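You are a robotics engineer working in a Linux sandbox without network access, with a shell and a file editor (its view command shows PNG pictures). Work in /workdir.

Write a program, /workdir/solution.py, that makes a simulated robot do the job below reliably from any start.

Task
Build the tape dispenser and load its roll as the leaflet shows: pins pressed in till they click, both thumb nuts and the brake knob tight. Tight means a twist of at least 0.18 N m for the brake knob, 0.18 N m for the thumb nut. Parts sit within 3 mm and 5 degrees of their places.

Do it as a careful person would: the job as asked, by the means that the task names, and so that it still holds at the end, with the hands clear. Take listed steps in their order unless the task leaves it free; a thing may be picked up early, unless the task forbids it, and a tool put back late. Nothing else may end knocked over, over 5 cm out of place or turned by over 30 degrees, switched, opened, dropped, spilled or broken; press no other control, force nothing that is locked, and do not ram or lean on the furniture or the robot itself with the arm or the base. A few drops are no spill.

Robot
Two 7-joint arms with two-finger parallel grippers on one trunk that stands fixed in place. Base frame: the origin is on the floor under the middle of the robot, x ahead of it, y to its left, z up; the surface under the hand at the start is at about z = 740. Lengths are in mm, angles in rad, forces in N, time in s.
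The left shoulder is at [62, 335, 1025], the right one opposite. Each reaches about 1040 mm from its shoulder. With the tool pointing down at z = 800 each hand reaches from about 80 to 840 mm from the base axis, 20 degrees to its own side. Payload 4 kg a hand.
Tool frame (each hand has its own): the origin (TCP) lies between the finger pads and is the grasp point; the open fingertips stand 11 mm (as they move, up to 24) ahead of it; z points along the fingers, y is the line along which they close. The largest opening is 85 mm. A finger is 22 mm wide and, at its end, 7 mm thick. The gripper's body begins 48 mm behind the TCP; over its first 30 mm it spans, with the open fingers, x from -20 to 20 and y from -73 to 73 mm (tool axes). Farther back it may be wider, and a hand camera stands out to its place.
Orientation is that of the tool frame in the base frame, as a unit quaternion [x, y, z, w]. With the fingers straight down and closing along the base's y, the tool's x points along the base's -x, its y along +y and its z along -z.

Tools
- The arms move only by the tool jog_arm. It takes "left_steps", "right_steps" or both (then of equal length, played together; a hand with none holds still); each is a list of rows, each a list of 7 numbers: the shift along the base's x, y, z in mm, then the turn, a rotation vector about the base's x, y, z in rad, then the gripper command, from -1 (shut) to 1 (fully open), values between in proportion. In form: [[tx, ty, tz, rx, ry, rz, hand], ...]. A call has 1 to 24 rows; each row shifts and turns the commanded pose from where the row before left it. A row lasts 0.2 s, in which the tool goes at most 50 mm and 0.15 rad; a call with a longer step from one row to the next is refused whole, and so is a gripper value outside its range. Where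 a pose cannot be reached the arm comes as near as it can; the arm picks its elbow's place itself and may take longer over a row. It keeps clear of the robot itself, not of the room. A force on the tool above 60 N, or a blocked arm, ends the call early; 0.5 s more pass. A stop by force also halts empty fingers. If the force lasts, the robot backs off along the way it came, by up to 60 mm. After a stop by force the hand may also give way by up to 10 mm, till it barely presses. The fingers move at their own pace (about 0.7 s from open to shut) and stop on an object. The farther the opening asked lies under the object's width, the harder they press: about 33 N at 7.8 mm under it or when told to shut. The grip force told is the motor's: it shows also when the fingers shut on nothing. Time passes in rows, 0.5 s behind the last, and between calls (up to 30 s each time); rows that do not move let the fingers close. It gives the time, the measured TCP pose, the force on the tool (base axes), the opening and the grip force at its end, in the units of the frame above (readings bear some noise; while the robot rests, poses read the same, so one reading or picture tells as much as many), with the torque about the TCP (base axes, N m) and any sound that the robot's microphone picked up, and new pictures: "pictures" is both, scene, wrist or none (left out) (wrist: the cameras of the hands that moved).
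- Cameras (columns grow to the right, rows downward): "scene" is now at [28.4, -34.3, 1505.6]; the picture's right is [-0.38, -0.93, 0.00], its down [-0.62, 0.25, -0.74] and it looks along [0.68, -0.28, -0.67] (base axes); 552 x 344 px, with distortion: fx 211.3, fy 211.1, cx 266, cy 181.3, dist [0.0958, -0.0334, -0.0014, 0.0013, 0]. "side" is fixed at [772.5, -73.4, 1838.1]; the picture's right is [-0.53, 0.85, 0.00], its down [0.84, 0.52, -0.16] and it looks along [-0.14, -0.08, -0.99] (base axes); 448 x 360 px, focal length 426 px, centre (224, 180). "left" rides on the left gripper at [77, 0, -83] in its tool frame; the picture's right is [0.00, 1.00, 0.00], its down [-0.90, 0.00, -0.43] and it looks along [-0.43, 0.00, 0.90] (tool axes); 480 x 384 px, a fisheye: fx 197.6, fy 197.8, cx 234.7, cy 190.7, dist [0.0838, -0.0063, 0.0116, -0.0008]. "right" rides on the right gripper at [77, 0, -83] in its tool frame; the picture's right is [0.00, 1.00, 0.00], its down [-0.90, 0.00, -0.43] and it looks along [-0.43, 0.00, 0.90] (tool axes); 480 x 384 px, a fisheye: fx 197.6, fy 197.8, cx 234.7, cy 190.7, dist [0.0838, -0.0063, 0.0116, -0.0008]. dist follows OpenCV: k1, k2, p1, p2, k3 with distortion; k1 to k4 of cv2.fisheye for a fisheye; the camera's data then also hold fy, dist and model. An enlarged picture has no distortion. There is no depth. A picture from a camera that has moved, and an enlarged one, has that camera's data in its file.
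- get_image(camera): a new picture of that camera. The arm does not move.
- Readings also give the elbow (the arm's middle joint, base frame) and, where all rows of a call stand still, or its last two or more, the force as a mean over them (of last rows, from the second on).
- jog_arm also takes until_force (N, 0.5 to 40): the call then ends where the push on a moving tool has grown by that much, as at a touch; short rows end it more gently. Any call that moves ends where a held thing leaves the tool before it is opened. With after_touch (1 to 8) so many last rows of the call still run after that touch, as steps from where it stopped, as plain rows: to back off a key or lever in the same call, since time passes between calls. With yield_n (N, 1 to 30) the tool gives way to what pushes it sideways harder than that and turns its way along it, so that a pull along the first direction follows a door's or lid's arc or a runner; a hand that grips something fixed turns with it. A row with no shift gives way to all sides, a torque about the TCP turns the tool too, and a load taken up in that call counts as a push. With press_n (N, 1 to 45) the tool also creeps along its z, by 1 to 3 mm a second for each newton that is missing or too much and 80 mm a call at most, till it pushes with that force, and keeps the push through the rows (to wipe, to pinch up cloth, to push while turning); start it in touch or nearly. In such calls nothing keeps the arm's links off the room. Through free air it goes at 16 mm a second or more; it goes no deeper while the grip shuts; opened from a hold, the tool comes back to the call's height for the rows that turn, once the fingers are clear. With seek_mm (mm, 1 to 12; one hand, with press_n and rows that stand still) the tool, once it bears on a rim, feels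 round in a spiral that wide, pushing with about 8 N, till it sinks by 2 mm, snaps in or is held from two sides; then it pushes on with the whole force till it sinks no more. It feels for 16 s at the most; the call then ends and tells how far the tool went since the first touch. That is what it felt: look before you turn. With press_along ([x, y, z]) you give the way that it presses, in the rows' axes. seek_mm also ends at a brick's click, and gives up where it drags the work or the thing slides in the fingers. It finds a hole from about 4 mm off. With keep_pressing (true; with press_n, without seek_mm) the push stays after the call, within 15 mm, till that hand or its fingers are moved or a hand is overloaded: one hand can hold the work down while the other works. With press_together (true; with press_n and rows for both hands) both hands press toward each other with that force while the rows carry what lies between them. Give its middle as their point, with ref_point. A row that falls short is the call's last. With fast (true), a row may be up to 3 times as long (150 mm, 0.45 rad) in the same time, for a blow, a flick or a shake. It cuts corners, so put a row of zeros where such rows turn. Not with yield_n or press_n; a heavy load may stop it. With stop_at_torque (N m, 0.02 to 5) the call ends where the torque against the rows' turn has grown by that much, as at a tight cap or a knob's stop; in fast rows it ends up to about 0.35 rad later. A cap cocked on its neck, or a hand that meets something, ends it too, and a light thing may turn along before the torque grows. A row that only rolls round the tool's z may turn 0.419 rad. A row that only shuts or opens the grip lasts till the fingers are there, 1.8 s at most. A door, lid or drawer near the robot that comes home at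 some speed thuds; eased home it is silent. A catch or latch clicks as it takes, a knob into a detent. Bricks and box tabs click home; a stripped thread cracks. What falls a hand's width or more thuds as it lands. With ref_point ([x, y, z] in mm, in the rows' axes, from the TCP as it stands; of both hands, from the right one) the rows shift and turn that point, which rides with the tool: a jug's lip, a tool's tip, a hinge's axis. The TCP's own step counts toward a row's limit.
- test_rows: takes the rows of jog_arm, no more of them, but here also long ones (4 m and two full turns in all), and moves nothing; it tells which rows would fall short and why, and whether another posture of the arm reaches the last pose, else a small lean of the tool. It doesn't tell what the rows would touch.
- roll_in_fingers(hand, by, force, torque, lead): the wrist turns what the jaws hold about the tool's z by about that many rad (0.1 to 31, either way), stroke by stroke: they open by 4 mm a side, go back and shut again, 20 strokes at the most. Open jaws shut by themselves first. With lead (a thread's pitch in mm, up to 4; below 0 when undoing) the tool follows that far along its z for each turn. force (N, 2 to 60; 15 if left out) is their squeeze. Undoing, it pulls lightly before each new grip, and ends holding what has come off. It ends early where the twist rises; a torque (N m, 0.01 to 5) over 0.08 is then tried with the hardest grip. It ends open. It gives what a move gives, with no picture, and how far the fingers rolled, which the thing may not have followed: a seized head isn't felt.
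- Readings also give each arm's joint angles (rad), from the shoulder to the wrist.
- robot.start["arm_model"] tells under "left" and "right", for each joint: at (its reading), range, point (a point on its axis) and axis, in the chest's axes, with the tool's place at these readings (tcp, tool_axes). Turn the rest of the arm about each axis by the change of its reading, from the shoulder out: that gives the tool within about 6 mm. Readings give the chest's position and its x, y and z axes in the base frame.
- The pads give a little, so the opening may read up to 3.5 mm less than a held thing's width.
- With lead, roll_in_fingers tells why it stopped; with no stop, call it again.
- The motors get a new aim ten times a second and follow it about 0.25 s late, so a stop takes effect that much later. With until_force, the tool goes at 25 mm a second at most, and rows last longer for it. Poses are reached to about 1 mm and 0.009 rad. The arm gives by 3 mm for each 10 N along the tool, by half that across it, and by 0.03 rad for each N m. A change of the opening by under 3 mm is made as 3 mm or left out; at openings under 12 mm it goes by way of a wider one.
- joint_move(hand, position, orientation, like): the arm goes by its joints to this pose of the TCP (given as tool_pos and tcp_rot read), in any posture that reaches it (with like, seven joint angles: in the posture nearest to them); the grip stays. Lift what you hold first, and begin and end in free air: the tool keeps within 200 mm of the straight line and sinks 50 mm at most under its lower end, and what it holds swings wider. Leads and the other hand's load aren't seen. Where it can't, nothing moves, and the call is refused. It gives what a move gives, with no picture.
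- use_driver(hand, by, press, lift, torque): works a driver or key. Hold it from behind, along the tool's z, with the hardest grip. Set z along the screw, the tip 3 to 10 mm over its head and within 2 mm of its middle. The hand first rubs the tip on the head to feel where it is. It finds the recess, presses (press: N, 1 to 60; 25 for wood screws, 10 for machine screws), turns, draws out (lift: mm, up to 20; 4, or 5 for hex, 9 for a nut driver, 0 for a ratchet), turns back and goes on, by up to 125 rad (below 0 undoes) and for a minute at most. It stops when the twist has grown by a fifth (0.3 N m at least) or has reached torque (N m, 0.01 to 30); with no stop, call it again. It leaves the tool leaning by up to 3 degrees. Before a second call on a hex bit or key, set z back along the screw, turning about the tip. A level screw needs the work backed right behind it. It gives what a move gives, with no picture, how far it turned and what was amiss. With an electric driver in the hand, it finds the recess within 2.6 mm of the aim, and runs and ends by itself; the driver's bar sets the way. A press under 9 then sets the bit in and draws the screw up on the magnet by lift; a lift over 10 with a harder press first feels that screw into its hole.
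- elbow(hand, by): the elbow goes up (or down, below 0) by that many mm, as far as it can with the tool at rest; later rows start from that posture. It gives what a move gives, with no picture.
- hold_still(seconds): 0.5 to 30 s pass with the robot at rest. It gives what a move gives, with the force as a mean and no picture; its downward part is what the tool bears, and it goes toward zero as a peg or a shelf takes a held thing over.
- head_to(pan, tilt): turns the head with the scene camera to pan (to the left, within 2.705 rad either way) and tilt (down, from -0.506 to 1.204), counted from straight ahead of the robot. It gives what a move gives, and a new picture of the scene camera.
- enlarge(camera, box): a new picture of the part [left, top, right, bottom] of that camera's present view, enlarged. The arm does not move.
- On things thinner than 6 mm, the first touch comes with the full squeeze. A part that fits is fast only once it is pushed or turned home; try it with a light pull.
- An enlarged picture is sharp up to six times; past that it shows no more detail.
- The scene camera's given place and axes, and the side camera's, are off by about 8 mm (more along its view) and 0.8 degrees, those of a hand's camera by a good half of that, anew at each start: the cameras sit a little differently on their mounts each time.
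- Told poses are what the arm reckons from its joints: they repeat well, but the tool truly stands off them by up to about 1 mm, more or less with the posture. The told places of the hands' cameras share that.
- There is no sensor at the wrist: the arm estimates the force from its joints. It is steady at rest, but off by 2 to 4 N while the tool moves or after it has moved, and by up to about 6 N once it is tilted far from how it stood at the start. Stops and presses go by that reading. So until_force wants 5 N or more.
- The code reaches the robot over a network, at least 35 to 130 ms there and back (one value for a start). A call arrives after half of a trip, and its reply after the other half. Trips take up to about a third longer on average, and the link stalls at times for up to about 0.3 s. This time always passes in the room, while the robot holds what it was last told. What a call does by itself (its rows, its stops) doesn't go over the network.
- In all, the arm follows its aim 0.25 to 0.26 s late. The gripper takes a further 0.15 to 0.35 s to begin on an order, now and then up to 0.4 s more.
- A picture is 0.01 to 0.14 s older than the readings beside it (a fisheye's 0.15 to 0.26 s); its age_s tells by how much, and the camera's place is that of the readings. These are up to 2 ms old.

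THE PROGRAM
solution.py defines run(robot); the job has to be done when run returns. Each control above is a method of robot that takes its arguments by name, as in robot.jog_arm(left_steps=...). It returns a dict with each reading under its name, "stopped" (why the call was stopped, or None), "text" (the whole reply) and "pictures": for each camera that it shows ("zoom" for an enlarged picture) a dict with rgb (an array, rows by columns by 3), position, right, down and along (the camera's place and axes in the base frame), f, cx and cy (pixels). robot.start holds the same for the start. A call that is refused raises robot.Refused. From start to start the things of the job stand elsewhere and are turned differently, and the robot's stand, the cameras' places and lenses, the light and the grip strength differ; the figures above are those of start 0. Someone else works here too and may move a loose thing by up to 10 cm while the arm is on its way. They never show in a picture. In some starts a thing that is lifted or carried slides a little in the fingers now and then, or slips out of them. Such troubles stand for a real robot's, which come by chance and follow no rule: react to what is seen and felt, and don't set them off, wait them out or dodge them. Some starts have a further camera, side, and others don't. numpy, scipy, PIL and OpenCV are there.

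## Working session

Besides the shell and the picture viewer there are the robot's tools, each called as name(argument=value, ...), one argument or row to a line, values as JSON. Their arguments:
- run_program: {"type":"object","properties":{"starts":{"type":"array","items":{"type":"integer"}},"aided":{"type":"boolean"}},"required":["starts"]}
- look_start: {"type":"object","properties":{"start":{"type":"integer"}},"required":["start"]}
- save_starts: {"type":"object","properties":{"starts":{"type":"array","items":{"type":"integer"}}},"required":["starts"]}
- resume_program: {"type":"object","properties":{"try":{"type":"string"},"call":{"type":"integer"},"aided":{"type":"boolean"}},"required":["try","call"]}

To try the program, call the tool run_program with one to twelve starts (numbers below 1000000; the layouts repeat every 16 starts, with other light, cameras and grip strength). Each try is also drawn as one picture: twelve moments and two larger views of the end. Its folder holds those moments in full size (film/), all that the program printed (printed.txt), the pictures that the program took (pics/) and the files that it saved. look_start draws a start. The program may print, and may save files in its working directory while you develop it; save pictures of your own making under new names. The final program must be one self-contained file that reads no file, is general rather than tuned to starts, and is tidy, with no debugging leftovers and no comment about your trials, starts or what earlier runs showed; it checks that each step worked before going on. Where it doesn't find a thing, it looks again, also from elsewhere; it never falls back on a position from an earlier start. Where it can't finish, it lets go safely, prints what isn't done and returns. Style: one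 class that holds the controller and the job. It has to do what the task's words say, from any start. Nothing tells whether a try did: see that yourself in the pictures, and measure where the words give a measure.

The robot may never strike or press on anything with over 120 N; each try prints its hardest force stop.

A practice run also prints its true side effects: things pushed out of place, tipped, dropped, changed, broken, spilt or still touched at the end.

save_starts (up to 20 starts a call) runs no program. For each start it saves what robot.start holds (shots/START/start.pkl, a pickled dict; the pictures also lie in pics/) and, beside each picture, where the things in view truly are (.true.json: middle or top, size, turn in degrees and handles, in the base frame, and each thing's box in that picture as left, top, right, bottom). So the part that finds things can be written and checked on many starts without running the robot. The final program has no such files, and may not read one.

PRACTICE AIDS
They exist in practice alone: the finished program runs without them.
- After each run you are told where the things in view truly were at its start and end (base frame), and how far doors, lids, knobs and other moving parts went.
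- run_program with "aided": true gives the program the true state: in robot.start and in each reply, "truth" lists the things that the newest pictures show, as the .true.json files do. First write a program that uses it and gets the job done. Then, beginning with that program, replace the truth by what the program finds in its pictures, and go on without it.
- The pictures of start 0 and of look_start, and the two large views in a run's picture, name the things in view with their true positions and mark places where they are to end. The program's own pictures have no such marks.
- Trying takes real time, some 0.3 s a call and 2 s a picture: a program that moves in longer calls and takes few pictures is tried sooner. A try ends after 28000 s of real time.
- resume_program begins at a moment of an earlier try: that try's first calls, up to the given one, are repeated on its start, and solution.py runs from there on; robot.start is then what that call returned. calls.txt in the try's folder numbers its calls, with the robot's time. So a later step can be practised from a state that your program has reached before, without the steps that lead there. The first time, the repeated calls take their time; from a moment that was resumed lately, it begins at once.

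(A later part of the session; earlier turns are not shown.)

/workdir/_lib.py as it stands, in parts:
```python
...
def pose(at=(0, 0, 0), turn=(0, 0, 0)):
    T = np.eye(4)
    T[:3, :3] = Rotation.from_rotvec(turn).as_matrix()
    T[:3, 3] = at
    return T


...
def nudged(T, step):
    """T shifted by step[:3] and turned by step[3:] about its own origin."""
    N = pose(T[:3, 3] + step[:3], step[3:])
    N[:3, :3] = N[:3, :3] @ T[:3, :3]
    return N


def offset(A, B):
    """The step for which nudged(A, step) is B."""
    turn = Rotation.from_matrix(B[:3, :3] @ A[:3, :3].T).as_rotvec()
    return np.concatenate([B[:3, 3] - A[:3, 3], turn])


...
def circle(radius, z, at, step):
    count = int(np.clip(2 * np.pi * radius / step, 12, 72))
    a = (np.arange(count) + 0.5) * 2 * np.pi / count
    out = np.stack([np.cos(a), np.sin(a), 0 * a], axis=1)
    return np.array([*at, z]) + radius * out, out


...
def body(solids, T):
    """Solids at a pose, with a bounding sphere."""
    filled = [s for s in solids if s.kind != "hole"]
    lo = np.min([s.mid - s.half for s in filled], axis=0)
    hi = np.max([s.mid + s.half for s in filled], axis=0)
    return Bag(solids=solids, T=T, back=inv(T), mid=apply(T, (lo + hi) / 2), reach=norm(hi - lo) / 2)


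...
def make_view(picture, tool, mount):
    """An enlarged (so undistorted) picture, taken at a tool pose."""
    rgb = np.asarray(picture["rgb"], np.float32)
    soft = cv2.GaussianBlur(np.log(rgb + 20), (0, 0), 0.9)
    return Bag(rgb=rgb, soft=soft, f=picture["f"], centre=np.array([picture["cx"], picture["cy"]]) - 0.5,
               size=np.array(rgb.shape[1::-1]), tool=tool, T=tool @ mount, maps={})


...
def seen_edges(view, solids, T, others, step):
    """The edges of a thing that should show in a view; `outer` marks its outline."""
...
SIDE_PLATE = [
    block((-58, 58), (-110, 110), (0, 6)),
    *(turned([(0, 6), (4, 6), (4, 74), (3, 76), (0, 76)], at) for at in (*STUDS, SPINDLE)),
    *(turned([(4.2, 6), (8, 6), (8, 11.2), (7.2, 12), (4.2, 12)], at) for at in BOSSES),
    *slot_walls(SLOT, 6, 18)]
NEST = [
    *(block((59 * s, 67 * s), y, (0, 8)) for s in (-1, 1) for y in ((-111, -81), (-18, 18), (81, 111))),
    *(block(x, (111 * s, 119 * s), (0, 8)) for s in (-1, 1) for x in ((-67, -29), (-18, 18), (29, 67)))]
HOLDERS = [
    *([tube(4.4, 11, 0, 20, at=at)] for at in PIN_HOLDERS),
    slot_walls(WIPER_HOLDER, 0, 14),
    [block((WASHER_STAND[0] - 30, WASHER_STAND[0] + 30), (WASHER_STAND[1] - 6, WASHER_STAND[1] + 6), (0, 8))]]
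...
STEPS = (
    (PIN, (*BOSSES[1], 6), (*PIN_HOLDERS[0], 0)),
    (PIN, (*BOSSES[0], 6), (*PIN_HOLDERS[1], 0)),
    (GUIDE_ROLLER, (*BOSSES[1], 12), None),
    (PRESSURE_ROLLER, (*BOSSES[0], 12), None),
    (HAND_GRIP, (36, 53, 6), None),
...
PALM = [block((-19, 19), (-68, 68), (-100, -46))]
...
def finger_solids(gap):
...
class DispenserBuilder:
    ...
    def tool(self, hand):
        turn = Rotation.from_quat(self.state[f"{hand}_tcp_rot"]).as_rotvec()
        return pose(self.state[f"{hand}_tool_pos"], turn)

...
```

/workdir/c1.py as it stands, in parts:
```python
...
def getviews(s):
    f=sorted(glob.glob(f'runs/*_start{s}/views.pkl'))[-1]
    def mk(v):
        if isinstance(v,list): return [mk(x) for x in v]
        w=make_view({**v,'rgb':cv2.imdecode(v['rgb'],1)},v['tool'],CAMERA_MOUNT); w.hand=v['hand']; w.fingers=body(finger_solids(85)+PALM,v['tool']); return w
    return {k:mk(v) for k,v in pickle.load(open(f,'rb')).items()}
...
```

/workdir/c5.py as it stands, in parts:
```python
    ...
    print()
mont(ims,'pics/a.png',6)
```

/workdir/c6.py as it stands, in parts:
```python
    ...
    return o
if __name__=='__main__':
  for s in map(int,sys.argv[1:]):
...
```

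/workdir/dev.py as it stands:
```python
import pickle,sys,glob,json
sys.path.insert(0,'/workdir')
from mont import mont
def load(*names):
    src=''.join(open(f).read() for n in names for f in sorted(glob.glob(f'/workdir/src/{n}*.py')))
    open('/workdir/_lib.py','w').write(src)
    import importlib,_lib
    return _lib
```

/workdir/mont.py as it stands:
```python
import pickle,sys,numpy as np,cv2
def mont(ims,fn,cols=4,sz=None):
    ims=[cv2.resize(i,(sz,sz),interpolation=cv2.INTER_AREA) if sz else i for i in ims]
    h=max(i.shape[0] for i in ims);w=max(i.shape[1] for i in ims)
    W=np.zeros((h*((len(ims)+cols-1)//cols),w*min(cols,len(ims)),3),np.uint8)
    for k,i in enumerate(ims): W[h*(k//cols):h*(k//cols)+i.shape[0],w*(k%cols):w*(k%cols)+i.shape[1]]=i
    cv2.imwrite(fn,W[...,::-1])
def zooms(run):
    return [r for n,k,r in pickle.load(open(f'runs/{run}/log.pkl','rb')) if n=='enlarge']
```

```bash
cd /workdir; cat $(ls -d runs/*_start3 | tail -1)/notes.txt | cut -c1-330 | head -90
```

```text
== step 0 axle pin call 52 t=82.1 cpu=35
stored axle pin [ 0.17  0.34  0.27  0.01 -0.   -0.  ] 0.75
  move left True 0.05 0.0 [ 0.    0.   67.97]
  hover [-0.87 -0.8   0.08 -0.    0.    0.  ] 0.85
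   glide 30.36 [-0.33 -0.21 -0.29  2.61 -0.67  6.01]
   glide 24.36 [-0.03  0.76  0.51  0.17 -2.06 -2.24]
   glide 3 [ 0.24  0.05 -0.23  0.17 -2.06 -2.24]
   glide 0 [-0.47 -0.17 -0.53  0.17 -2.08  6.  ]
  shut 8.0 8 [-0.32  0.    0.53  0.    0.   -0.  ]
  in hand [ 0.56 -0.13  0.45  0.07  0.61 -0.  ] 0.72
  plate [-0.21  0.25 -0.19 -0.   -0.01 -0.04] 0.87
   glide 10 [ 0.65  0.53  0.85 -0.52 -0.52 -1.37]
   glide 7 [ 0.05 -0.57 -0.25 -0.52 -0.52 -1.37]
   glide 4.5 [-0.05  0.63 -0.15 -0.52 -0.52 -1.37]
   glide 2 [-0.15 -0.67  0.25 -0.52 -0.52 -1.37]
  lowered [-0.26 -0.55  0.95  0.27  0.09  0.28] [-0.4, 0.9, 7.4]
  [77] jog_arm t=143.5 heard: snap
  pressed [  3.24  -4.46 -22.25]
  sits [-0.53 -0.65  0.99  0.01  0.1   0.  ] 0.63
== step 1 axle pin call 81 t=147.8 cpu=37
stored axle pin [ 0.15  0.43  0.29  0.01 -0.01 -0.  ] 0.8
  move left True 0.06 0.0 [ 0.    0.   67.97]
  hover [-0.32 -0.7   0.03 -0.01  0.   -0.  ] 0.88
   glide 30.36 [-0.18  0.64 -0.16 -4.36  0.36  1.14]
   glide 24.36 [ 0.48 -0.89 -0.17  5.83  1.04 -0.8 ]
   glide 3 [-0.66  0.59  0.5  -4.35  0.36 -0.84]
   glide 0 [ 0.82  0.27 -0.2   5.57 -0.94 -0.81]
  shut 7.6 8 [ 0.72 -0.    0.21  0.   -0.    0.  ]
  in hand [ 0.07  0.06  0.05 -0.06  0.17 -0.  ] 0.73
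  plate [-0.82 -0.44  0.07  0.   -0.    0.18] 0.87
   glide 10 [-0.27  0.39  0.17 -1.65  1.43 -0.58]
   glide 7 [ 0.53 -0.61 -0.83 -3.7  -6.3  -0.58]
   glide 4.5 [-0.37  0.59  0.87 -1.13  3.37 -0.57]
   glide 2 [ 0.13  0.39 -0.43 -1.13  3.37 -0.57]
  lowered [ 0.1  -0.38  1.17 -0.06  0.19 -0.03] [-0.4, 0.9, 8.1]
  [106] jog_arm t=183.7 heard: snap
  pressed [  5.98  -3.74 -13.14]
  sits [ 0.15 -0.05  0.58  0.32 -0.17  0.  ] 0.63
== step 2 guide roller call 110 t=188.3 cpu=39
inspected guide roller [-0.47 -0.9  -0.1 ] 0.62 0.7
  move left True 0.15 0.0 [ 0.    0.   47.84]
  hover [-0.09  0.16  0.11 -0.01  0.   -0.  ] 0.84
   glide 28.5 [ 0.34  0.47 -0.2   3.69  1.31  3.34]
   glide 22.5 [-0.29 -0.45 -0.2   3.95  3.29  3.35]
   glide 3 [ 0.03 -0.43 -0.   -5.   -3.58 -6.86]
   glide 0 [ 0.91  0.46 -0.2   3.69  1.31  1.36]
  shut 19.2 20 [ 0.76 -0.    0.21  0.   -0.   -0.  ]
  in hand [-0.11  0.25 -0.02 -0.51  0.04  0.  ] 0.92
  plate [ 0.29  0.09  0.05  0.   -0.   -0.01] 0.88
   glide 10 [-0.35  0.44  0.02 -0.86 -3.16 -4.45]
   glide 7 [-0.55  0.34 -0.38 -0.86 -3.16 -4.45]
   glide 4.5 [ 0.25 -0.06 -0.08 -0.87 -3.2   3.71]
   glide 2 [ 0.45 -0.46  0.22  0.32  4.96  4.51]
  [134] jog_arm t=220.2 stopped in row 5 (left hand): the force on the tool changed by as much as was asked; the commanded pose now lies on the row's line, as far along as the tool got
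  lowered [ 0.41 -1.23 55.92 -0.32  0.05  0.26] [-0.3, -0.1, 1.3]
  sits [ 0.2   0.06  1.11  0.29 -0.45 -0.  ] 0.27
== step 3 pressure roller call 138 t=223.9 cpu=41
inspected pressure roller [-0.73 -1.07  0.11] 0.86 0.01
  move left True 0.03 0.0 [ 0.   0.  47.4]
  hover [-0.    0.72 -0.17  0.   -0.    0.  ] 0.91
   glide 28.94 [ 0.4  -0.66 -0.45  0.96 -1.68  6.  ]
   glide 22.94 [-0.4   0.44 -0.15  3.04  6.06 -4.69]
   glide 3 [ 0.58  0.33  0.69  2.9  -2.19 -4.69]
   glide 0 [-0.52 -0.27 -0.01 -6.25  2.33  3.55]
  shut 27.2 28 [-0.32  0.    0.01 -0.    0.   -0.  ]
  in hand [-0.33 -0.46  0.23  0.97 -0.03  0.  ] 0.89
  plate [-0.21 -0.19  0.29 -0.02 -0.01  0.03] 0.87
   glide 10 [ 0.45 -0.1  -0.19  5.59 -2.95 -0.47]
   glide 7 [-0.65  0.5   0.51 -2.59 -1.76 -1.2 ]
   glide 4.5 [ 0.85  0.   -0.39 -1.38  6.4  -0.5 ]
   glide 2 [-0.35  0.4   0.21 -2.57 -1.76 -0.44]
  [162] jog_arm t=253.3 stopped in row 4 (left hand): the force on the tool changed by as much as was asked; the commanded pose now lies on the row's line, as far along as the tool got
  lowered [ 1.11 -0.7  55.41 -0.23 -0.31 -0.07] [0.5, -0.2, 2.4]
  sits [ 0.33  0.59  0.7   0.46 -0.09  0.  ] 0.3
== step 4 hand grip call 166 t=256.9 cpu=44
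```

```bash
cd /workdir && cat > lg.py <<'E'
from dev import *
load('a','b','c','d','e')
from _lib import *
np.set_printoptions(precision=2,suppress=True,linewidth=200)
KINDS={k.name:k for k,_,_ in STEPS}
def stream(f):
    with open(f,'rb') as h:
        while True:
            try: yield pickle.load(h)
            except EOFError: return
def rundir(s): return sorted(glob.glob(f'runs/*{s}'))[-1] if not str(s).isdigit() else sorted(glob.glob(f'runs/*_start{s}'))[-1]
def toolof(r,h): return pose(r[h+'_tool_pos'],Rotation.from_quat(r[h+'_tcp_rot']).as_rotvec())
def views(run):
    out=[]
    for r in stream(run+'/views.pkl'):
        v=make_view({**r,'rgb':cv2.imdecode(r['rgb'],1)},r['tool'],r['mount']); v.hand=r['hand']; v.board=r['board']; v.scale=r['scale']; v.r=r; v.n=r['n']
        v.fingers=body(finger_solids(r['gap'])+PALM,r['tool']); out.append(v)
    return out
def scene(v):
    r=v.r; it=[(NEST,r['kit']),(SIDE_PLATE,r['plate'])]+[(h,r['kit']) for h in HOLDERS]
    for i,(n,T) in enumerate(r['parts']):
        if r['held'] and r['held'][0]==i: T=v.tool@r['held'][1]
        if T is not None: it.append((KINDS[n].solids,T))
    return it
def draw(v,it=None,s=1,step=2.5):
    it=scene(v) if it is None else it; B=[body(*x) for x in it]+[v.fingers]
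    im=cv2.resize((255*(v.rgb/255)**.75).astype(np.uint8),None,fx=s,fy=s,interpolation=cv2.INTER_CUBIC)
    for sol,T in it:
        e=seen_edges(v,sol,T,B,step)
        for p in e.pixels: cv2.circle(im,tuple(np.round(((p+.5)*s-.5)*16).astype(int)),11,(0,255,0),-1,cv2.LINE_AA,4)
    cv2.putText(im,str(v.n),(4,18),0,.6,(255,255,0),2)
    return im
if __name__=='__main__':
    V=views(rundir(sys.argv[1])); a,b=map(int,sys.argv[2:4]); V=[v for v in V if a<=v.n<=b]
    mont([draw(v) for v in V],'pics/a.png',4)
E
cat > l1.py <<'E'
from lg import *
L=list(stream(rundir(3)+'/log.pkl'))
h='left'; C=None; n=0
for name,k,r in L[1:]:
    n+=1
    if name=='joint_move' and k['hand']==h: C=pose(k['position'],Rotation.from_quat(k['orientation']).as_rotvec())
    if name=='jog_arm' and h+'_steps' in k:
        C0=C
        for row in k[h+'_steps']: C=nudged(C,np.array(row[:6]))
        if 58<n<78: print(n,'step',offset(C0,C)[:3],'lag',offset(C,toolof(r,h))*(1,1,1,1e3,1e3,1e3),r[h+'_joint angles'],r['time'])
E
python l1.py; rm -f pics/a.png; python lg.py 3 100 137
```

```text
59 step [  0.01  -1.45 -19.19] lag [-1.45 -0.32 -0.13 -2.9   2.12 -2.5 ] [0.33, 0.663, -0.218, 1.573, 0.176, 0.927, -0.084] 122.3
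60 step [0. 0. 0.] lag [-1.35 -0.32 -0.13 -2.9   2.13 -4.95] [0.33, 0.663, -0.22, 1.573, 0.176, 0.927, -0.084] 123.1
62 step [ -0.47  -0.59 -10.11] lag [-1.67 -0.53 -0.43 -0.3   1.44  1.06] [0.335, 0.677, -0.213, 1.585, 0.18, 0.901, -0.096] 124.7
63 step [ 0.33  0.24 -5.71] lag [-1.71  0.23  0.08 -0.12 -0.62 -1.19] [0.333, 0.684, -0.213, 1.592, 0.183, 0.885, -0.089] 125.9
64 step [  0.06  -0.65 -21.87] lag [-1.47  0.28 -0.15  0.05 -2.68 -3.43] [0.339, 0.719, -0.204, 1.609, 0.192, 0.833, -0.098] 127.7
65 step [-0.23 -0.03 -2.77] lag [-1.94  0.11 -0.68  0.23 -4.76  2.57] [0.342, 0.723, -0.201, 1.614, 0.19, 0.824, -0.106] 128.7
66 step [0. 0. 0.] lag [-2.04  0.01 -0.18  1.77  1.04  2.58] [0.34, 0.724, -0.202, 1.609, 0.188, 0.833, -0.103] 130.1
67 step [ 0.  0. 35.] lag [-1.84  0.31 -0.18  1.77  1.04  2.58] [0.333, 0.672, -0.215, 1.576, 0.175, 0.918, -0.091] 131.5
68 step [  52.69 -169.64   -9.51] lag [-1.93 -0.75 -0.57 -3.13  2.16 -1.33] [0.553, 0.979, -0.276, 0.974, 0.239, 1.213, -0.007] 133.5
69 step [0. 0. 0.] lag [-1.93 -0.25 -0.77 -1.29  1.39  0.51] [0.553, 0.979, -0.276, 0.974, 0.239, 1.213, -0.007] 134.3
72 step [-0.05  0.67 -3.15] lag [-1.28  0.28  0.08 -1.8   0.87 -0.83] [0.555, 0.99, -0.272, 0.958, 0.239, 1.229, -0.005] 136.2
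73 step [-0.65 -0.53 -3.85] lag [-1.23 -0.28 -0.18 -2.32  0.35 -2.2 ] [0.559, 0.995, -0.272, 0.96, 0.241, 1.222, -0.009] 137.2
74 step [-0.05  0.57 -2.25] lag [-1.28  0.35 -0.33 -2.84 -0.17 -3.57] [0.555, 0.995, -0.272, 0.967, 0.241, 1.215, -0.007] 138.2
75 step [ 0.05 -0.63 -2.35] lag [-1.42 -0.32 -0.09 -3.35 -0.69 -4.94] [0.559, 0.998, -0.271, 0.967, 0.241, 1.211, -0.009] 139.3
76 step [  0.     0.   -11.25] lag [-1.42 -0.52  3.86  1.89  1.46  1.36] [0.56, 1.011, -0.267, 0.967, 0.243, 1.203, -0.016] 141.7
77 step [0. 0. 0.] lag [  1.28  -3.52 -19.34 -11.6  -10.29   1.36] [0.562, 1.033, -0.26, 0.995, 0.246, 1.136, -0.021] 143.5
```

View /workdir/pics/a.png

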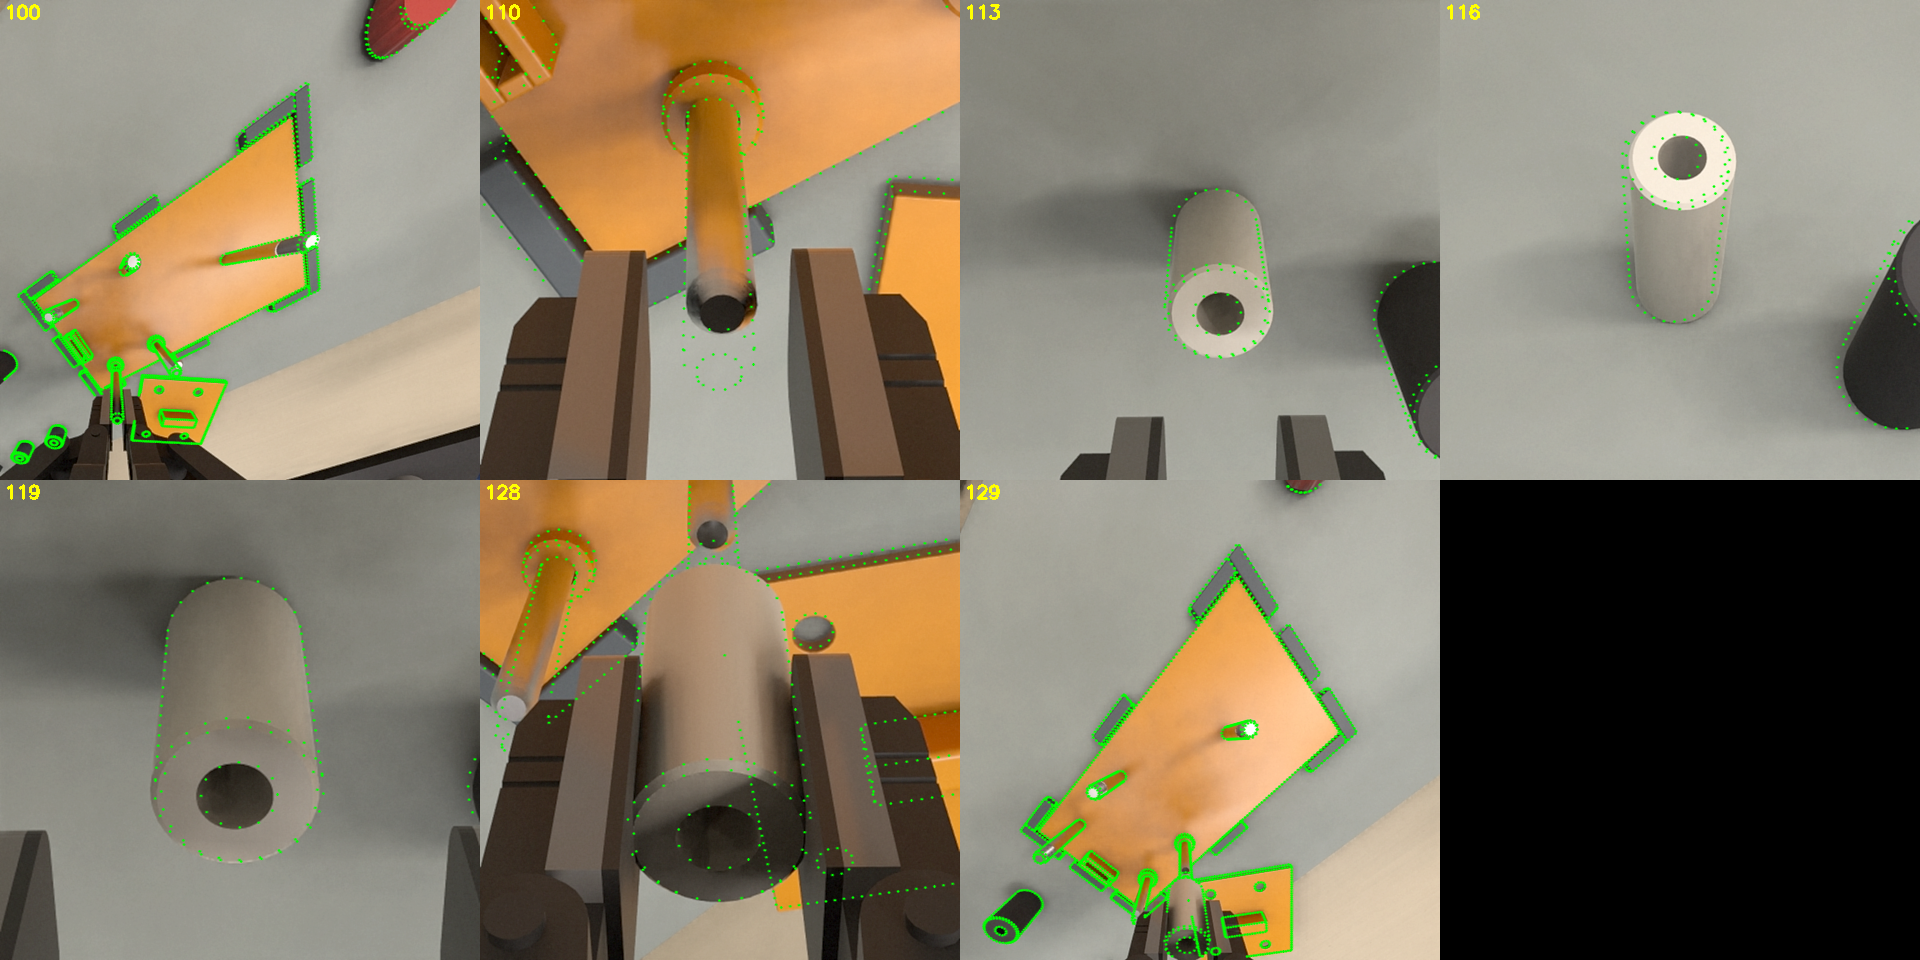

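```bash
cd /workdir && ls && wc -l src/*.py && cat mk.sh devtail.py && cat src/a_geom.py src/c_kit.py
```

```text
__pycache__
_lib.py
base.py
c1.py
c2.py
c3.py
c4.py
c5.py
c6.py
cal11.pkl
cal_r.pkl
cals.pkl
collect_tail.py
dev.py
devtail.py
kin.py
l1.py
lg.py
m1.py
m2.py
m3.py
m4.py
m5.py
m6.py
m7.py
mk.sh
mont.py
pics
runs
shots
solution.py
src
start0
tt.py
util_run.py
vw.py
  223 src/a_geom.py
  129 src/b_vis.py
  108 src/c_kit.py
  114 src/d_arm.py
  239 src/e_find.py
  101 src/e_plan.py
  217 src/f_ctl.py
  155 src/g_job.py
  221 src/h_act.py
 1507 total
#!/bin/bash
# mk.sh [snapshot] [upto]
cd /workdir
cat src/[a-h]_*.py devtail.py > solution.py
if [ -n "$1" ] && [ "$1" != "-" ]; then echo "RESUME='/workdir/$1'" >> solution.py; else echo "RESUME=None" >> solution.py; fi
echo "UPTO=${2:-None}" >> solution.py
python -m py_compile solution.py


# ---- dev ----
import pickle, os, time as _time
np.set_printoptions(precision=2,suppress=True,linewidth=200)
LOG=open('notes.txt','w')
def say(*a): print(*[round(float(x),2) if isinstance(x,(float,np.floating)) else x for x in a],file=LOG,flush=True)
class Recorder:
    def __init__(s,robot,n=0):
        s._r=robot; s.start=robot.start; s.Refused=robot.Refused; s.n=n; s.f=open('log.pkl','wb'); s._dump('start',{},robot.start)
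    def _dump(s,name,k,r):
        r=dict(r)
        if 'pictures' in r: r['pictures']={c:{**p,'rgb':cv2.imencode('.png',np.asarray(p['rgb'],np.uint8))[1]} for c,p in r['pictures'].items()}
        pickle.dump((name,k,r),s.f); s.f.flush()
    def __getattr__(s,name):
        def f(**k):
            try: r=getattr(s._r,name)(**k)
            except s.Refused as e:
                say('  ! refused',name,e); s._dump(name,k,{'refused':str(e)}); raise
            s.n+=1; s._dump(name,k,r)
            ex=[l for l in r['text'].split('\n') if not l.startswith(('left_','right_','chest','head pan','time:')) and 'joints allow' not in l and 'of its own' not in l]
            if ex and name!='enlarge': say(f'  [{s.n}] {name} t={r.get("time")}',' | '.join(ex)[:420])
            return r
        return f
KINDS={k.name:k for k,_,_ in STEPS}
class Dev(DispenserBuilder):
    def note(s,*a): say(*a)
    def keep(s,view):
        rec=dict(n=s.robot.n,rgb=cv2.imencode('.png',view.rgb.astype(np.uint8))[1],f=view.f,cx=view.centre[0]+.5,cy=view.centre[1]+.5,tool=view.tool,hand=view.hand,
            mount=s.mount[view.hand],gap=s.gap(view.hand),board=view.board,scale=view.scale,kit=s.kit,plate=s.plate,
            parts=[(p.kind.name,p.T if p.seat is None else s.plate@p.seat) for p in s.parts],held=s.held and ([p is s.held.part for p in s.parts].index(True),s.held.T,s.held.width))
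        with open('views.pkl','ab') as f: pickle.dump(rec,f)
    def snapshot(s,part):
        i=[p is part for p in s.parts].index(True)
        say(f'== step {i} {part.kind.name} call {s.robot.n} t={s.state["time"]} cpu={_time.process_time():.0f}')
        d={k:v for k,v in vars(s).items() if k not in('robot','parts','install','prepare')}; d['state']={k:v for k,v in s.state.items() if k!='pictures'}
        d['parts']=[{**vars(p),'kind':p.kind.name} for p in s.parts]; d['n']=s.robot.n
        pickle.dump(d,open(f'snap{i}.pkl','wb'))
def run(robot):
    try:
        if RESUME:
            d=pickle.load(open(RESUME,'rb')); b=Dev.__new__(Dev); n=d.pop('n'); vars(b).update(d); b.robot=Recorder(robot,n)
            b.parts=[Bag(**{**p,'kind':KINDS[p['kind']]}) for p in d['parts']]
            b.prepare=lambda:None
        else: b=Dev(Recorder(robot))
        if UPTO is not None:
            inst=b.install
            b.install=lambda p: inst(p) if [q is p for q in b.parts].index(True)<UPTO else False
        b.build()
    except Exception:
        import traceback; say(traceback.format_exc()); print(traceback.format_exc()[-700:])
import itertools
from types import SimpleNamespace as Bag

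import cv2
import numpy as np
from scipy import ndimage
from scipy.spatial.transform import Rotation

# ----------------------------------------------------------------------------
# Poses: 4 x 4 matrices, mm and rad
# ----------------------------------------------------------------------------

UP = np.array([0.0, 0.0, 1.0])
deg = np.radians


def pose(at=(0, 0, 0), turn=(0, 0, 0)):
    T = np.eye(4)
    T[:3, :3] = Rotation.from_rotvec(turn).as_matrix()
    T[:3, 3] = at
    return T


def inv(T):
    return np.linalg.inv(T)


def apply(T, points):
    return np.asarray(points, float) @ T[:3, :3].T + T[:3, 3]


def spread(poses, points):
    """The points at each of many poses."""
    return points @ np.swapaxes(poses[..., :3, :3], -1, -2) + poses[..., None, :3, 3]


def shifted(T, by):
    return pose(by) @ T


def nudged(T, step):
    """T shifted by step[:3] and turned by step[3:] about its own origin."""
    N = pose(T[:3, 3] + step[:3], step[3:])
    N[:3, :3] = N[:3, :3] @ T[:3, :3]
    return N


def offset(A, B):
    """The step for which nudged(A, step) is B."""
    turn = Rotation.from_matrix(B[:3, :3] @ A[:3, :3].T).as_rotvec()
    return np.concatenate([B[:3, 3] - A[:3, 3], turn])


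def norm(v):
    return np.linalg.norm(v, axis=-1)


def unit(v):
    return v / np.maximum(norm(v), 1e-9)[..., None]


def angle(a, b):
    return np.arccos(np.clip(np.sum(unit(a) * unit(b), axis=-1), -1, 1))


def wrap(a):
    return (a + np.pi) % (2 * np.pi) - np.pi


def pointing_down(heading=0.0, lean=0.0):
    """Tool pose with the camera toward `heading`; lean > 0 lifts the camera."""
    return pose(turn=UP * heading) @ pose(turn=(np.pi, 0, 0)) @ pose(turn=(0, lean, 0))


# ----------------------------------------------------------------------------
# Solids: blocks, turned shapes and the rims of drilled holes
# ----------------------------------------------------------------------------

GRID = 0.125


def block(x, y, z):
    lo, hi = np.sort(np.array([x, y, z], float), axis=1).T
    return Bag(kind="block", mid=(lo + hi) / 2, half=(hi - lo) / 2)


def turned(profile, at=(0, 0)):
    """A solid of revolution; the (radius, z) profile runs counter-clockwise."""
    profile = np.array(profile, float)
    radius, low, high = profile[:, 0].max(), profile[:, 1].min(), profile[:, 1].max()
    origin = np.array([0.0, low - 2])
    inside = np.zeros((int((high - low + 4) / GRID) + 1, int((radius + 2) / GRID) + 1), np.uint8)
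    cv2.fillPoly(inside, [np.round((profile - origin) / GRID).astype(np.int32)], 1)
    table = ndimage.distance_transform_edt(1 - inside) - ndimage.distance_transform_edt(inside)
    return Bag(kind="turned", profile=profile, at=np.array(at, float), origin=origin,
               table=table * GRID, mid=np.array([*at, (low + high) / 2]),
               half=np.array([radius, radius, (high - low) / 2]))


def tube(bore, radius, low, high, bevel=0.8, at=(0, 0)):
    return turned([(bore, low), (radius - bevel, low), (radius, low + bevel),
                   (radius, high - bevel), (radius - bevel, high), (bore, high)], at)


def hole(radius, low, high, at):
    return Bag(kind="hole", radius=radius, ends=(low, high), at=np.array(at, float))


def distance(solids, points):
    """Signed distance of points from a union of solids."""
    best = np.full(points.shape[:-1], np.inf)
    for s in solids:
        if s.kind == "block":
            q = np.abs(points - s.mid) - s.half
            d = norm(np.maximum(q, 0)) + np.minimum(q.max(axis=-1), 0)
        elif s.kind == "turned":
            r = np.hypot(points[..., 0] - s.at[0], points[..., 1] - s.at[1]) / GRID
            z = (points[..., 2] - s.origin[1]) / GRID
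            col = np.minimum(r + 0.5, s.table.shape[1] - 1).astype(int)
            row = np.clip(z + 0.5, 0, s.table.shape[0] - 1).astype(int)
            d = s.table[row, col] + GRID * np.maximum(np.hypot(r - col, z - row) - 0.75, 0)
        else:
            continue
        best = np.minimum(best, d)
    return best


def circle(radius, z, at, step):
    count = int(np.clip(2 * np.pi * radius / step, 12, 72))
    a = (np.arange(count) + 0.5) * 2 * np.pi / count
    out = np.stack([np.cos(a), np.sin(a), 0 * a], axis=1)
    return np.array([*at, z]) + radius * out, out


def line(a, b, step):
    count = int(np.clip(norm(b - a) / step, 1, 120))
    return a + (b - a) * ((np.arange(count) + 0.5) / count)[:, None]


def creases(s, step):
    """Points on the sharp edges of a solid, with the normals of the two faces."""
    if s.kind == "block":
        axes = np.eye(3)
        for k, a, b in itertools.product(range(3), (-1, 1), (-1, 1)):
            n1, n2 = a * axes[k - 1], b * axes[k - 2]
            mid = s.mid + (n1 + n2) * s.half
            yield line(mid - axes[k] * s.half, mid + axes[k] * s.half, step), n1, n2
    elif s.kind == "hole":
        for z, face in zip(s.ends, (-UP, UP)):
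            points, out = circle(s.radius, z, s.at, step)
            yield points, face, -out
    else:
        run = np.roll(s.profile, -1, axis=0) - s.profile
        normals = unit(run[:, ::-1] * (1, -1))
        for i, (r, z) in enumerate(s.profile):
            if r > 0:
                points, out = circle(r, z, s.at, step)
                n1, n2 = (n[0] * out + n[1] * UP for n in (normals[i - 1], normals[i]))
                yield points, n1, n2


def flanks(s, eye, step):
    """The straight outlines of a turned solid, as seen from `eye`."""
    toward = eye[:2] - s.at
    for a, b in zip(s.profile, np.roll(s.profile, -1, axis=0)):
        if b[1] - a[1] < 2 or a[0] == 0:
            continue
        nr, nz = unit(np.array([b[1] - a[1], a[0] - b[0]]))
        cos = (nr * a[0] - nz * (eye[2] - a[1])) / (nr * max(norm(toward), 1e-6))
        if abs(cos) < 1:
            for side in (-1, 1):
                t = np.arctan2(toward[1], toward[0]) + side * np.arccos(cos)
                out = np.array([np.cos(t), np.sin(t), 0])
                p, q = (np.array([*s.at, z]) + r * out for r, z in (a, b))
                yield line(p, q, step), unit(q - p), nr * out + nz * UP


def outline(solids, eye, step):
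    """Edge points that face `eye`: places, directions, outward normals, and
    whether each is a silhouette (rather than a fold between two seen faces)."""
    pieces = []
    for s in solids:
        cache = vars(s).setdefault("edges", {})
        if step not in cache:
            rows = [np.hstack(np.broadcast_arrays(*c)) for c in creases(s, step)]
            cache[step] = np.vstack(rows)
        p, n1, n2 = np.split(cache[step], 3, axis=1)
        ray = unit(eye - p)
        a, b = np.sum(n1 * ray, axis=1), np.sum(n2 * ray, axis=1)
        rim = (np.minimum(a, b) <= 0) | (s.kind == "hole")
        seen = (a if s.kind == "hole" else np.maximum(a, b)) > 0.02
        pieces.append(np.column_stack([p, np.cross(n1, n2), n1 + n2, rim])[seen])
        if s.kind == "turned":
            for points, along, out in flanks(s, eye, step):
                pieces.append(np.hstack([points, np.tile([*along, *out, 1], (len(points), 1))]))
    table = np.vstack(pieces)
    return table[:, :3], unit(table[:, 3:6]), unit(table[:, 6:9]), table[:, 9] > 0


def body(solids, T):
    """Solids at a pose, with a bounding sphere."""
    filled = [s for s in solids if s.kind != "hole"]
    lo = np.min([s.mid - s.half for s in filled], axis=0)
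    hi = np.max([s.mid + s.half for s in filled], axis=0)
    return Bag(solids=solids, T=T, back=inv(T), mid=apply(T, (lo + hi) / 2), reach=norm(hi - lo) / 2)


def clearance(bodies, points, enough=30.0):
    """Distance of each point from the nearest body, up to `enough`."""
    best = np.full(points.shape[:-1], enough)
    for b in bodies:
        near = norm(points - b.mid) < b.reach + enough
        if near.any():
            best[near] = np.minimum(best[near], distance(b.solids, apply(b.back, points[near])))
    return best


def hidden(bodies, points, eye):
    depths = np.cumsum(np.linspace(0.6, 5.0, 42))
    along = points[:, None] + unit(eye - points)[:, None] * depths[:, None]
    return clearance(bodies, along, 1.0).min(axis=1) < -0.25


# ----------------------------------------------------------------------------
# The kit. Its frame lies under the middle of the side plate, on the board:
# x toward the leaflet, y toward the wiper's slot. A part's frame is at its foot.
# ----------------------------------------------------------------------------

TABLE_Z = 740.0
BOARD_THICKNESS = 12.0
BOARD_X, BOARD_Y = (-145, 185), (-430, 430)
STUDS = ((36, 80), (36, 26))
BOSSES = ((-38, 78), (-38, 30))
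SPINDLE = (0, -52)
SLOT = (0, 99)
PIN_HOLDERS = ((-90, 200), (-90, 260))
WIPER_HOLDER = (-90, 330)
WASHER_STAND = (130, -200)


def slot_walls(at, low, high):
    x, y = at
    return [wall for s in (-1, 1) for wall in (
        block((x - 15.6, x + 15.6), (y + 2.6 * s, y + 5.6 * s), (low, high)),
        block((x + 12.6 * s, x + 15.6 * s), (y - 2.6, y + 2.6), (low, high)))]


def knurled(radius, neck, height):
    rib = radius + 0.4
    return turned([(4.3, 0), (neck - 0.6, 0), (neck, 0.6), (neck, 3.4), (radius, 3.4), (rib, 4.4),
                   (rib, height - 1), (radius, height), (4.3, height)])


SIDE_PLATE = [
    block((-58, 58), (-110, 110), (0, 6)),
    *(turned([(0, 6), (4, 6), (4, 74), (3, 76), (0, 76)], at) for at in (*STUDS, SPINDLE)),
    *(turned([(4.2, 6), (8, 6), (8, 11.2), (7.2, 12), (4.2, 12)], at) for at in BOSSES),
    *slot_walls(SLOT, 6, 18)]
NEST = [
    *(block((59 * s, 67 * s), y, (0, 8)) for s in (-1, 1) for y in ((-111, -81), (-18, 18), (81, 111))),
    *(block(x, (111 * s, 119 * s), (0, 8)) for s in (-1, 1) for x in ((-67, -29), (-18, 18), (29, 67)))]
HOLDERS = [
    *([tube(4.4, 11, 0, 20, at=at)] for at in PIN_HOLDERS),
    slot_walls(WIPER_HOLDER, 0, 14),
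    [block((WASHER_STAND[0] - 30, WASHER_STAND[0] + 30), (WASHER_STAND[1] - 6, WASHER_STAND[1] + 6), (0, 8))]]
BOARD = [block(BOARD_X, BOARD_Y, (-BOARD_THICKNESS, 0))]
TABLE = [block((-450, 450), (-800, 800), (-80, -BOARD_THICKNESS))]
LEAFLET = [block((0, 30), (-230, 230), (0, 330))]
LEAFLET_POSE = pose((194, 0, -BOARD_THICKNESS), (0, 0.56, 0))


def kind(name, colour, solids, holds, entry, spins=24, flips=False, stands=True, screws=False):
    """holds: (turn about z, offset along the closing line, width, lowest z, highest z,
    half length) of each place that the jaws can take; entry: the height over the board
    at which the part meets what it goes onto; spins, flips: its symmetry."""
    shape = body(solids, np.eye(4))
    height = 2 * shape.mid[2]
    twins = [pose(turn=UP * 2 * np.pi * i / spins) for i in range(spins)]
    if flips:
        twins += [t @ pose(UP * height, (np.pi, 0, 0)) for t in twins]
    return Bag(name=name, colour=colour, solids=solids, holds=holds, entry=entry, height=height,
               mid=shape.mid, reach=shape.reach, round=spins > 2, flips=flips, stands=stands,
               screws=screws, twins=np.array(twins),
               skin=np.vstack([c[0] for s in solids if s.kind != "hole" for c in creases(s, 6)]))


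PIN = kind("axle pin", "steel",
           [turned([(0, 0), (2.5, 0), (4, 2.5), (4, 63.5), (2.5, 66), (0, 66)])],
           [(0, 0, 8, 36, 63, 0)], 12, flips=True, stands=False)
PRESSURE_ROLLER = kind("pressure roller", "black", [tube(4.5, 14, 0, 44)],
                       [(0, 0, 28, 16, 43, 0)], 72, flips=True)
GUIDE_ROLLER = kind("guide roller", "white", [tube(4.5, 10, 0, 44)],
                    [(0, 0, 20, 16, 43, 0)], 72, flips=True)
HAND_GRIP = kind("hand grip", "black",
                 [block((-12, 12), (-40, 40), (0, 52)), hole(4.7, 0, 52, (0, 27)), hole(4.7, 0, 52, (0, -27))],
                 [(np.pi / 2, 0, 24, 22, 52, 8), (0, 0, 80, 16, 44, 8)], 76, spins=2, flips=True)
WIPER = kind("tape wiper", "blue", [block((-12, 12), (-2, 2), (0, 50))],
             [(0, 0, 4, 26, 50, 4), (np.pi / 2, 0, 24, 26, 50, 2)], 18, spins=2, flips=True, stands=False)
CHEEK = kind("cheek plate", "orange",
             [block((-52, 52), (-50, 50), (0, 5)), block((-6, 6), (-20, 20), (5, 21)),
              *(hole(4.85, 0, 5, (x + 2, y - 58)) for x, y in (*STUDS, *BOSSES))],
             [(np.pi / 2, 0, 12, 7, 21, 6)], 76, spins=1)
NUT = kind("thumb nut", "black", [knurled(12, 8.6, 15)], [(0, 0, 24.5, 3.4, 15, 0)], 76, screws=True)
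WASHER = kind("brake washer", "white", [tube(4.6, 17, 0, 4, 0.6)], [(0, 0, 34, 0, 4, 0)], 76, flips=True)
HUB = kind("roll hub", "orange",
           [turned([(4.5, 0), (44, 0), (44, 3), (37.6, 3), (37.6, 23.6), (34, 29), (13.5, 29),
                    (13.5, 43.2), (12.7, 44), (4.5, 44)])],
           [(0, 0, 27, 31, 44, 0)], 76)
ROLL = kind("tape roll", "green", [tube(38.1, 50, 0, 48), hole(41.1, 0, 48, (0, 0))],
            [(0, 43.4, 13, 29, 48, 0), (0, -43.4, 13, 29, 48, 0)], 39, flips=True)
COLLAR = kind("brake collar", "brass", [tube(4.6, 11, 0, 12)], [(0, 0, 22, 1, 11.5, 0)], 76, flips=True)
KNOB = kind("brake knob", "red", [knurled(16, 11, 18)], [(0, 0, 32.5, 3.4, 18, 0)], 76, screws=True)

# The leaflet's steps in order: what goes where, and where the kit holds it, if anywhere.
STEPS = (
    (PIN, (*BOSSES[1], 6), (*PIN_HOLDERS[0], 0)),
    (PIN, (*BOSSES[0], 6), (*PIN_HOLDERS[1], 0)),
    (GUIDE_ROLLER, (*BOSSES[1], 12), None),
    (PRESSURE_ROLLER, (*BOSSES[0], 12), None),
    (HAND_GRIP, (36, 53, 6), None),
    (WIPER, (*SLOT, 6), (*WIPER_HOLDER, 0)),
    (CHEEK, (-2, 58, 58), None),
    (NUT, (*STUDS[0], 63), None),
    (NUT, (*STUDS[1], 63), None),
    (WASHER, (*SPINDLE, 6), (*WASHER_STAND, 8)),
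    (HUB, (*SPINDLE, 10), None),
    (ROLL, (*SPINDLE, 13), None),
    (COLLAR, (*SPINDLE, 54), None),
    (KNOB, (*SPINDLE, 66), None))
```

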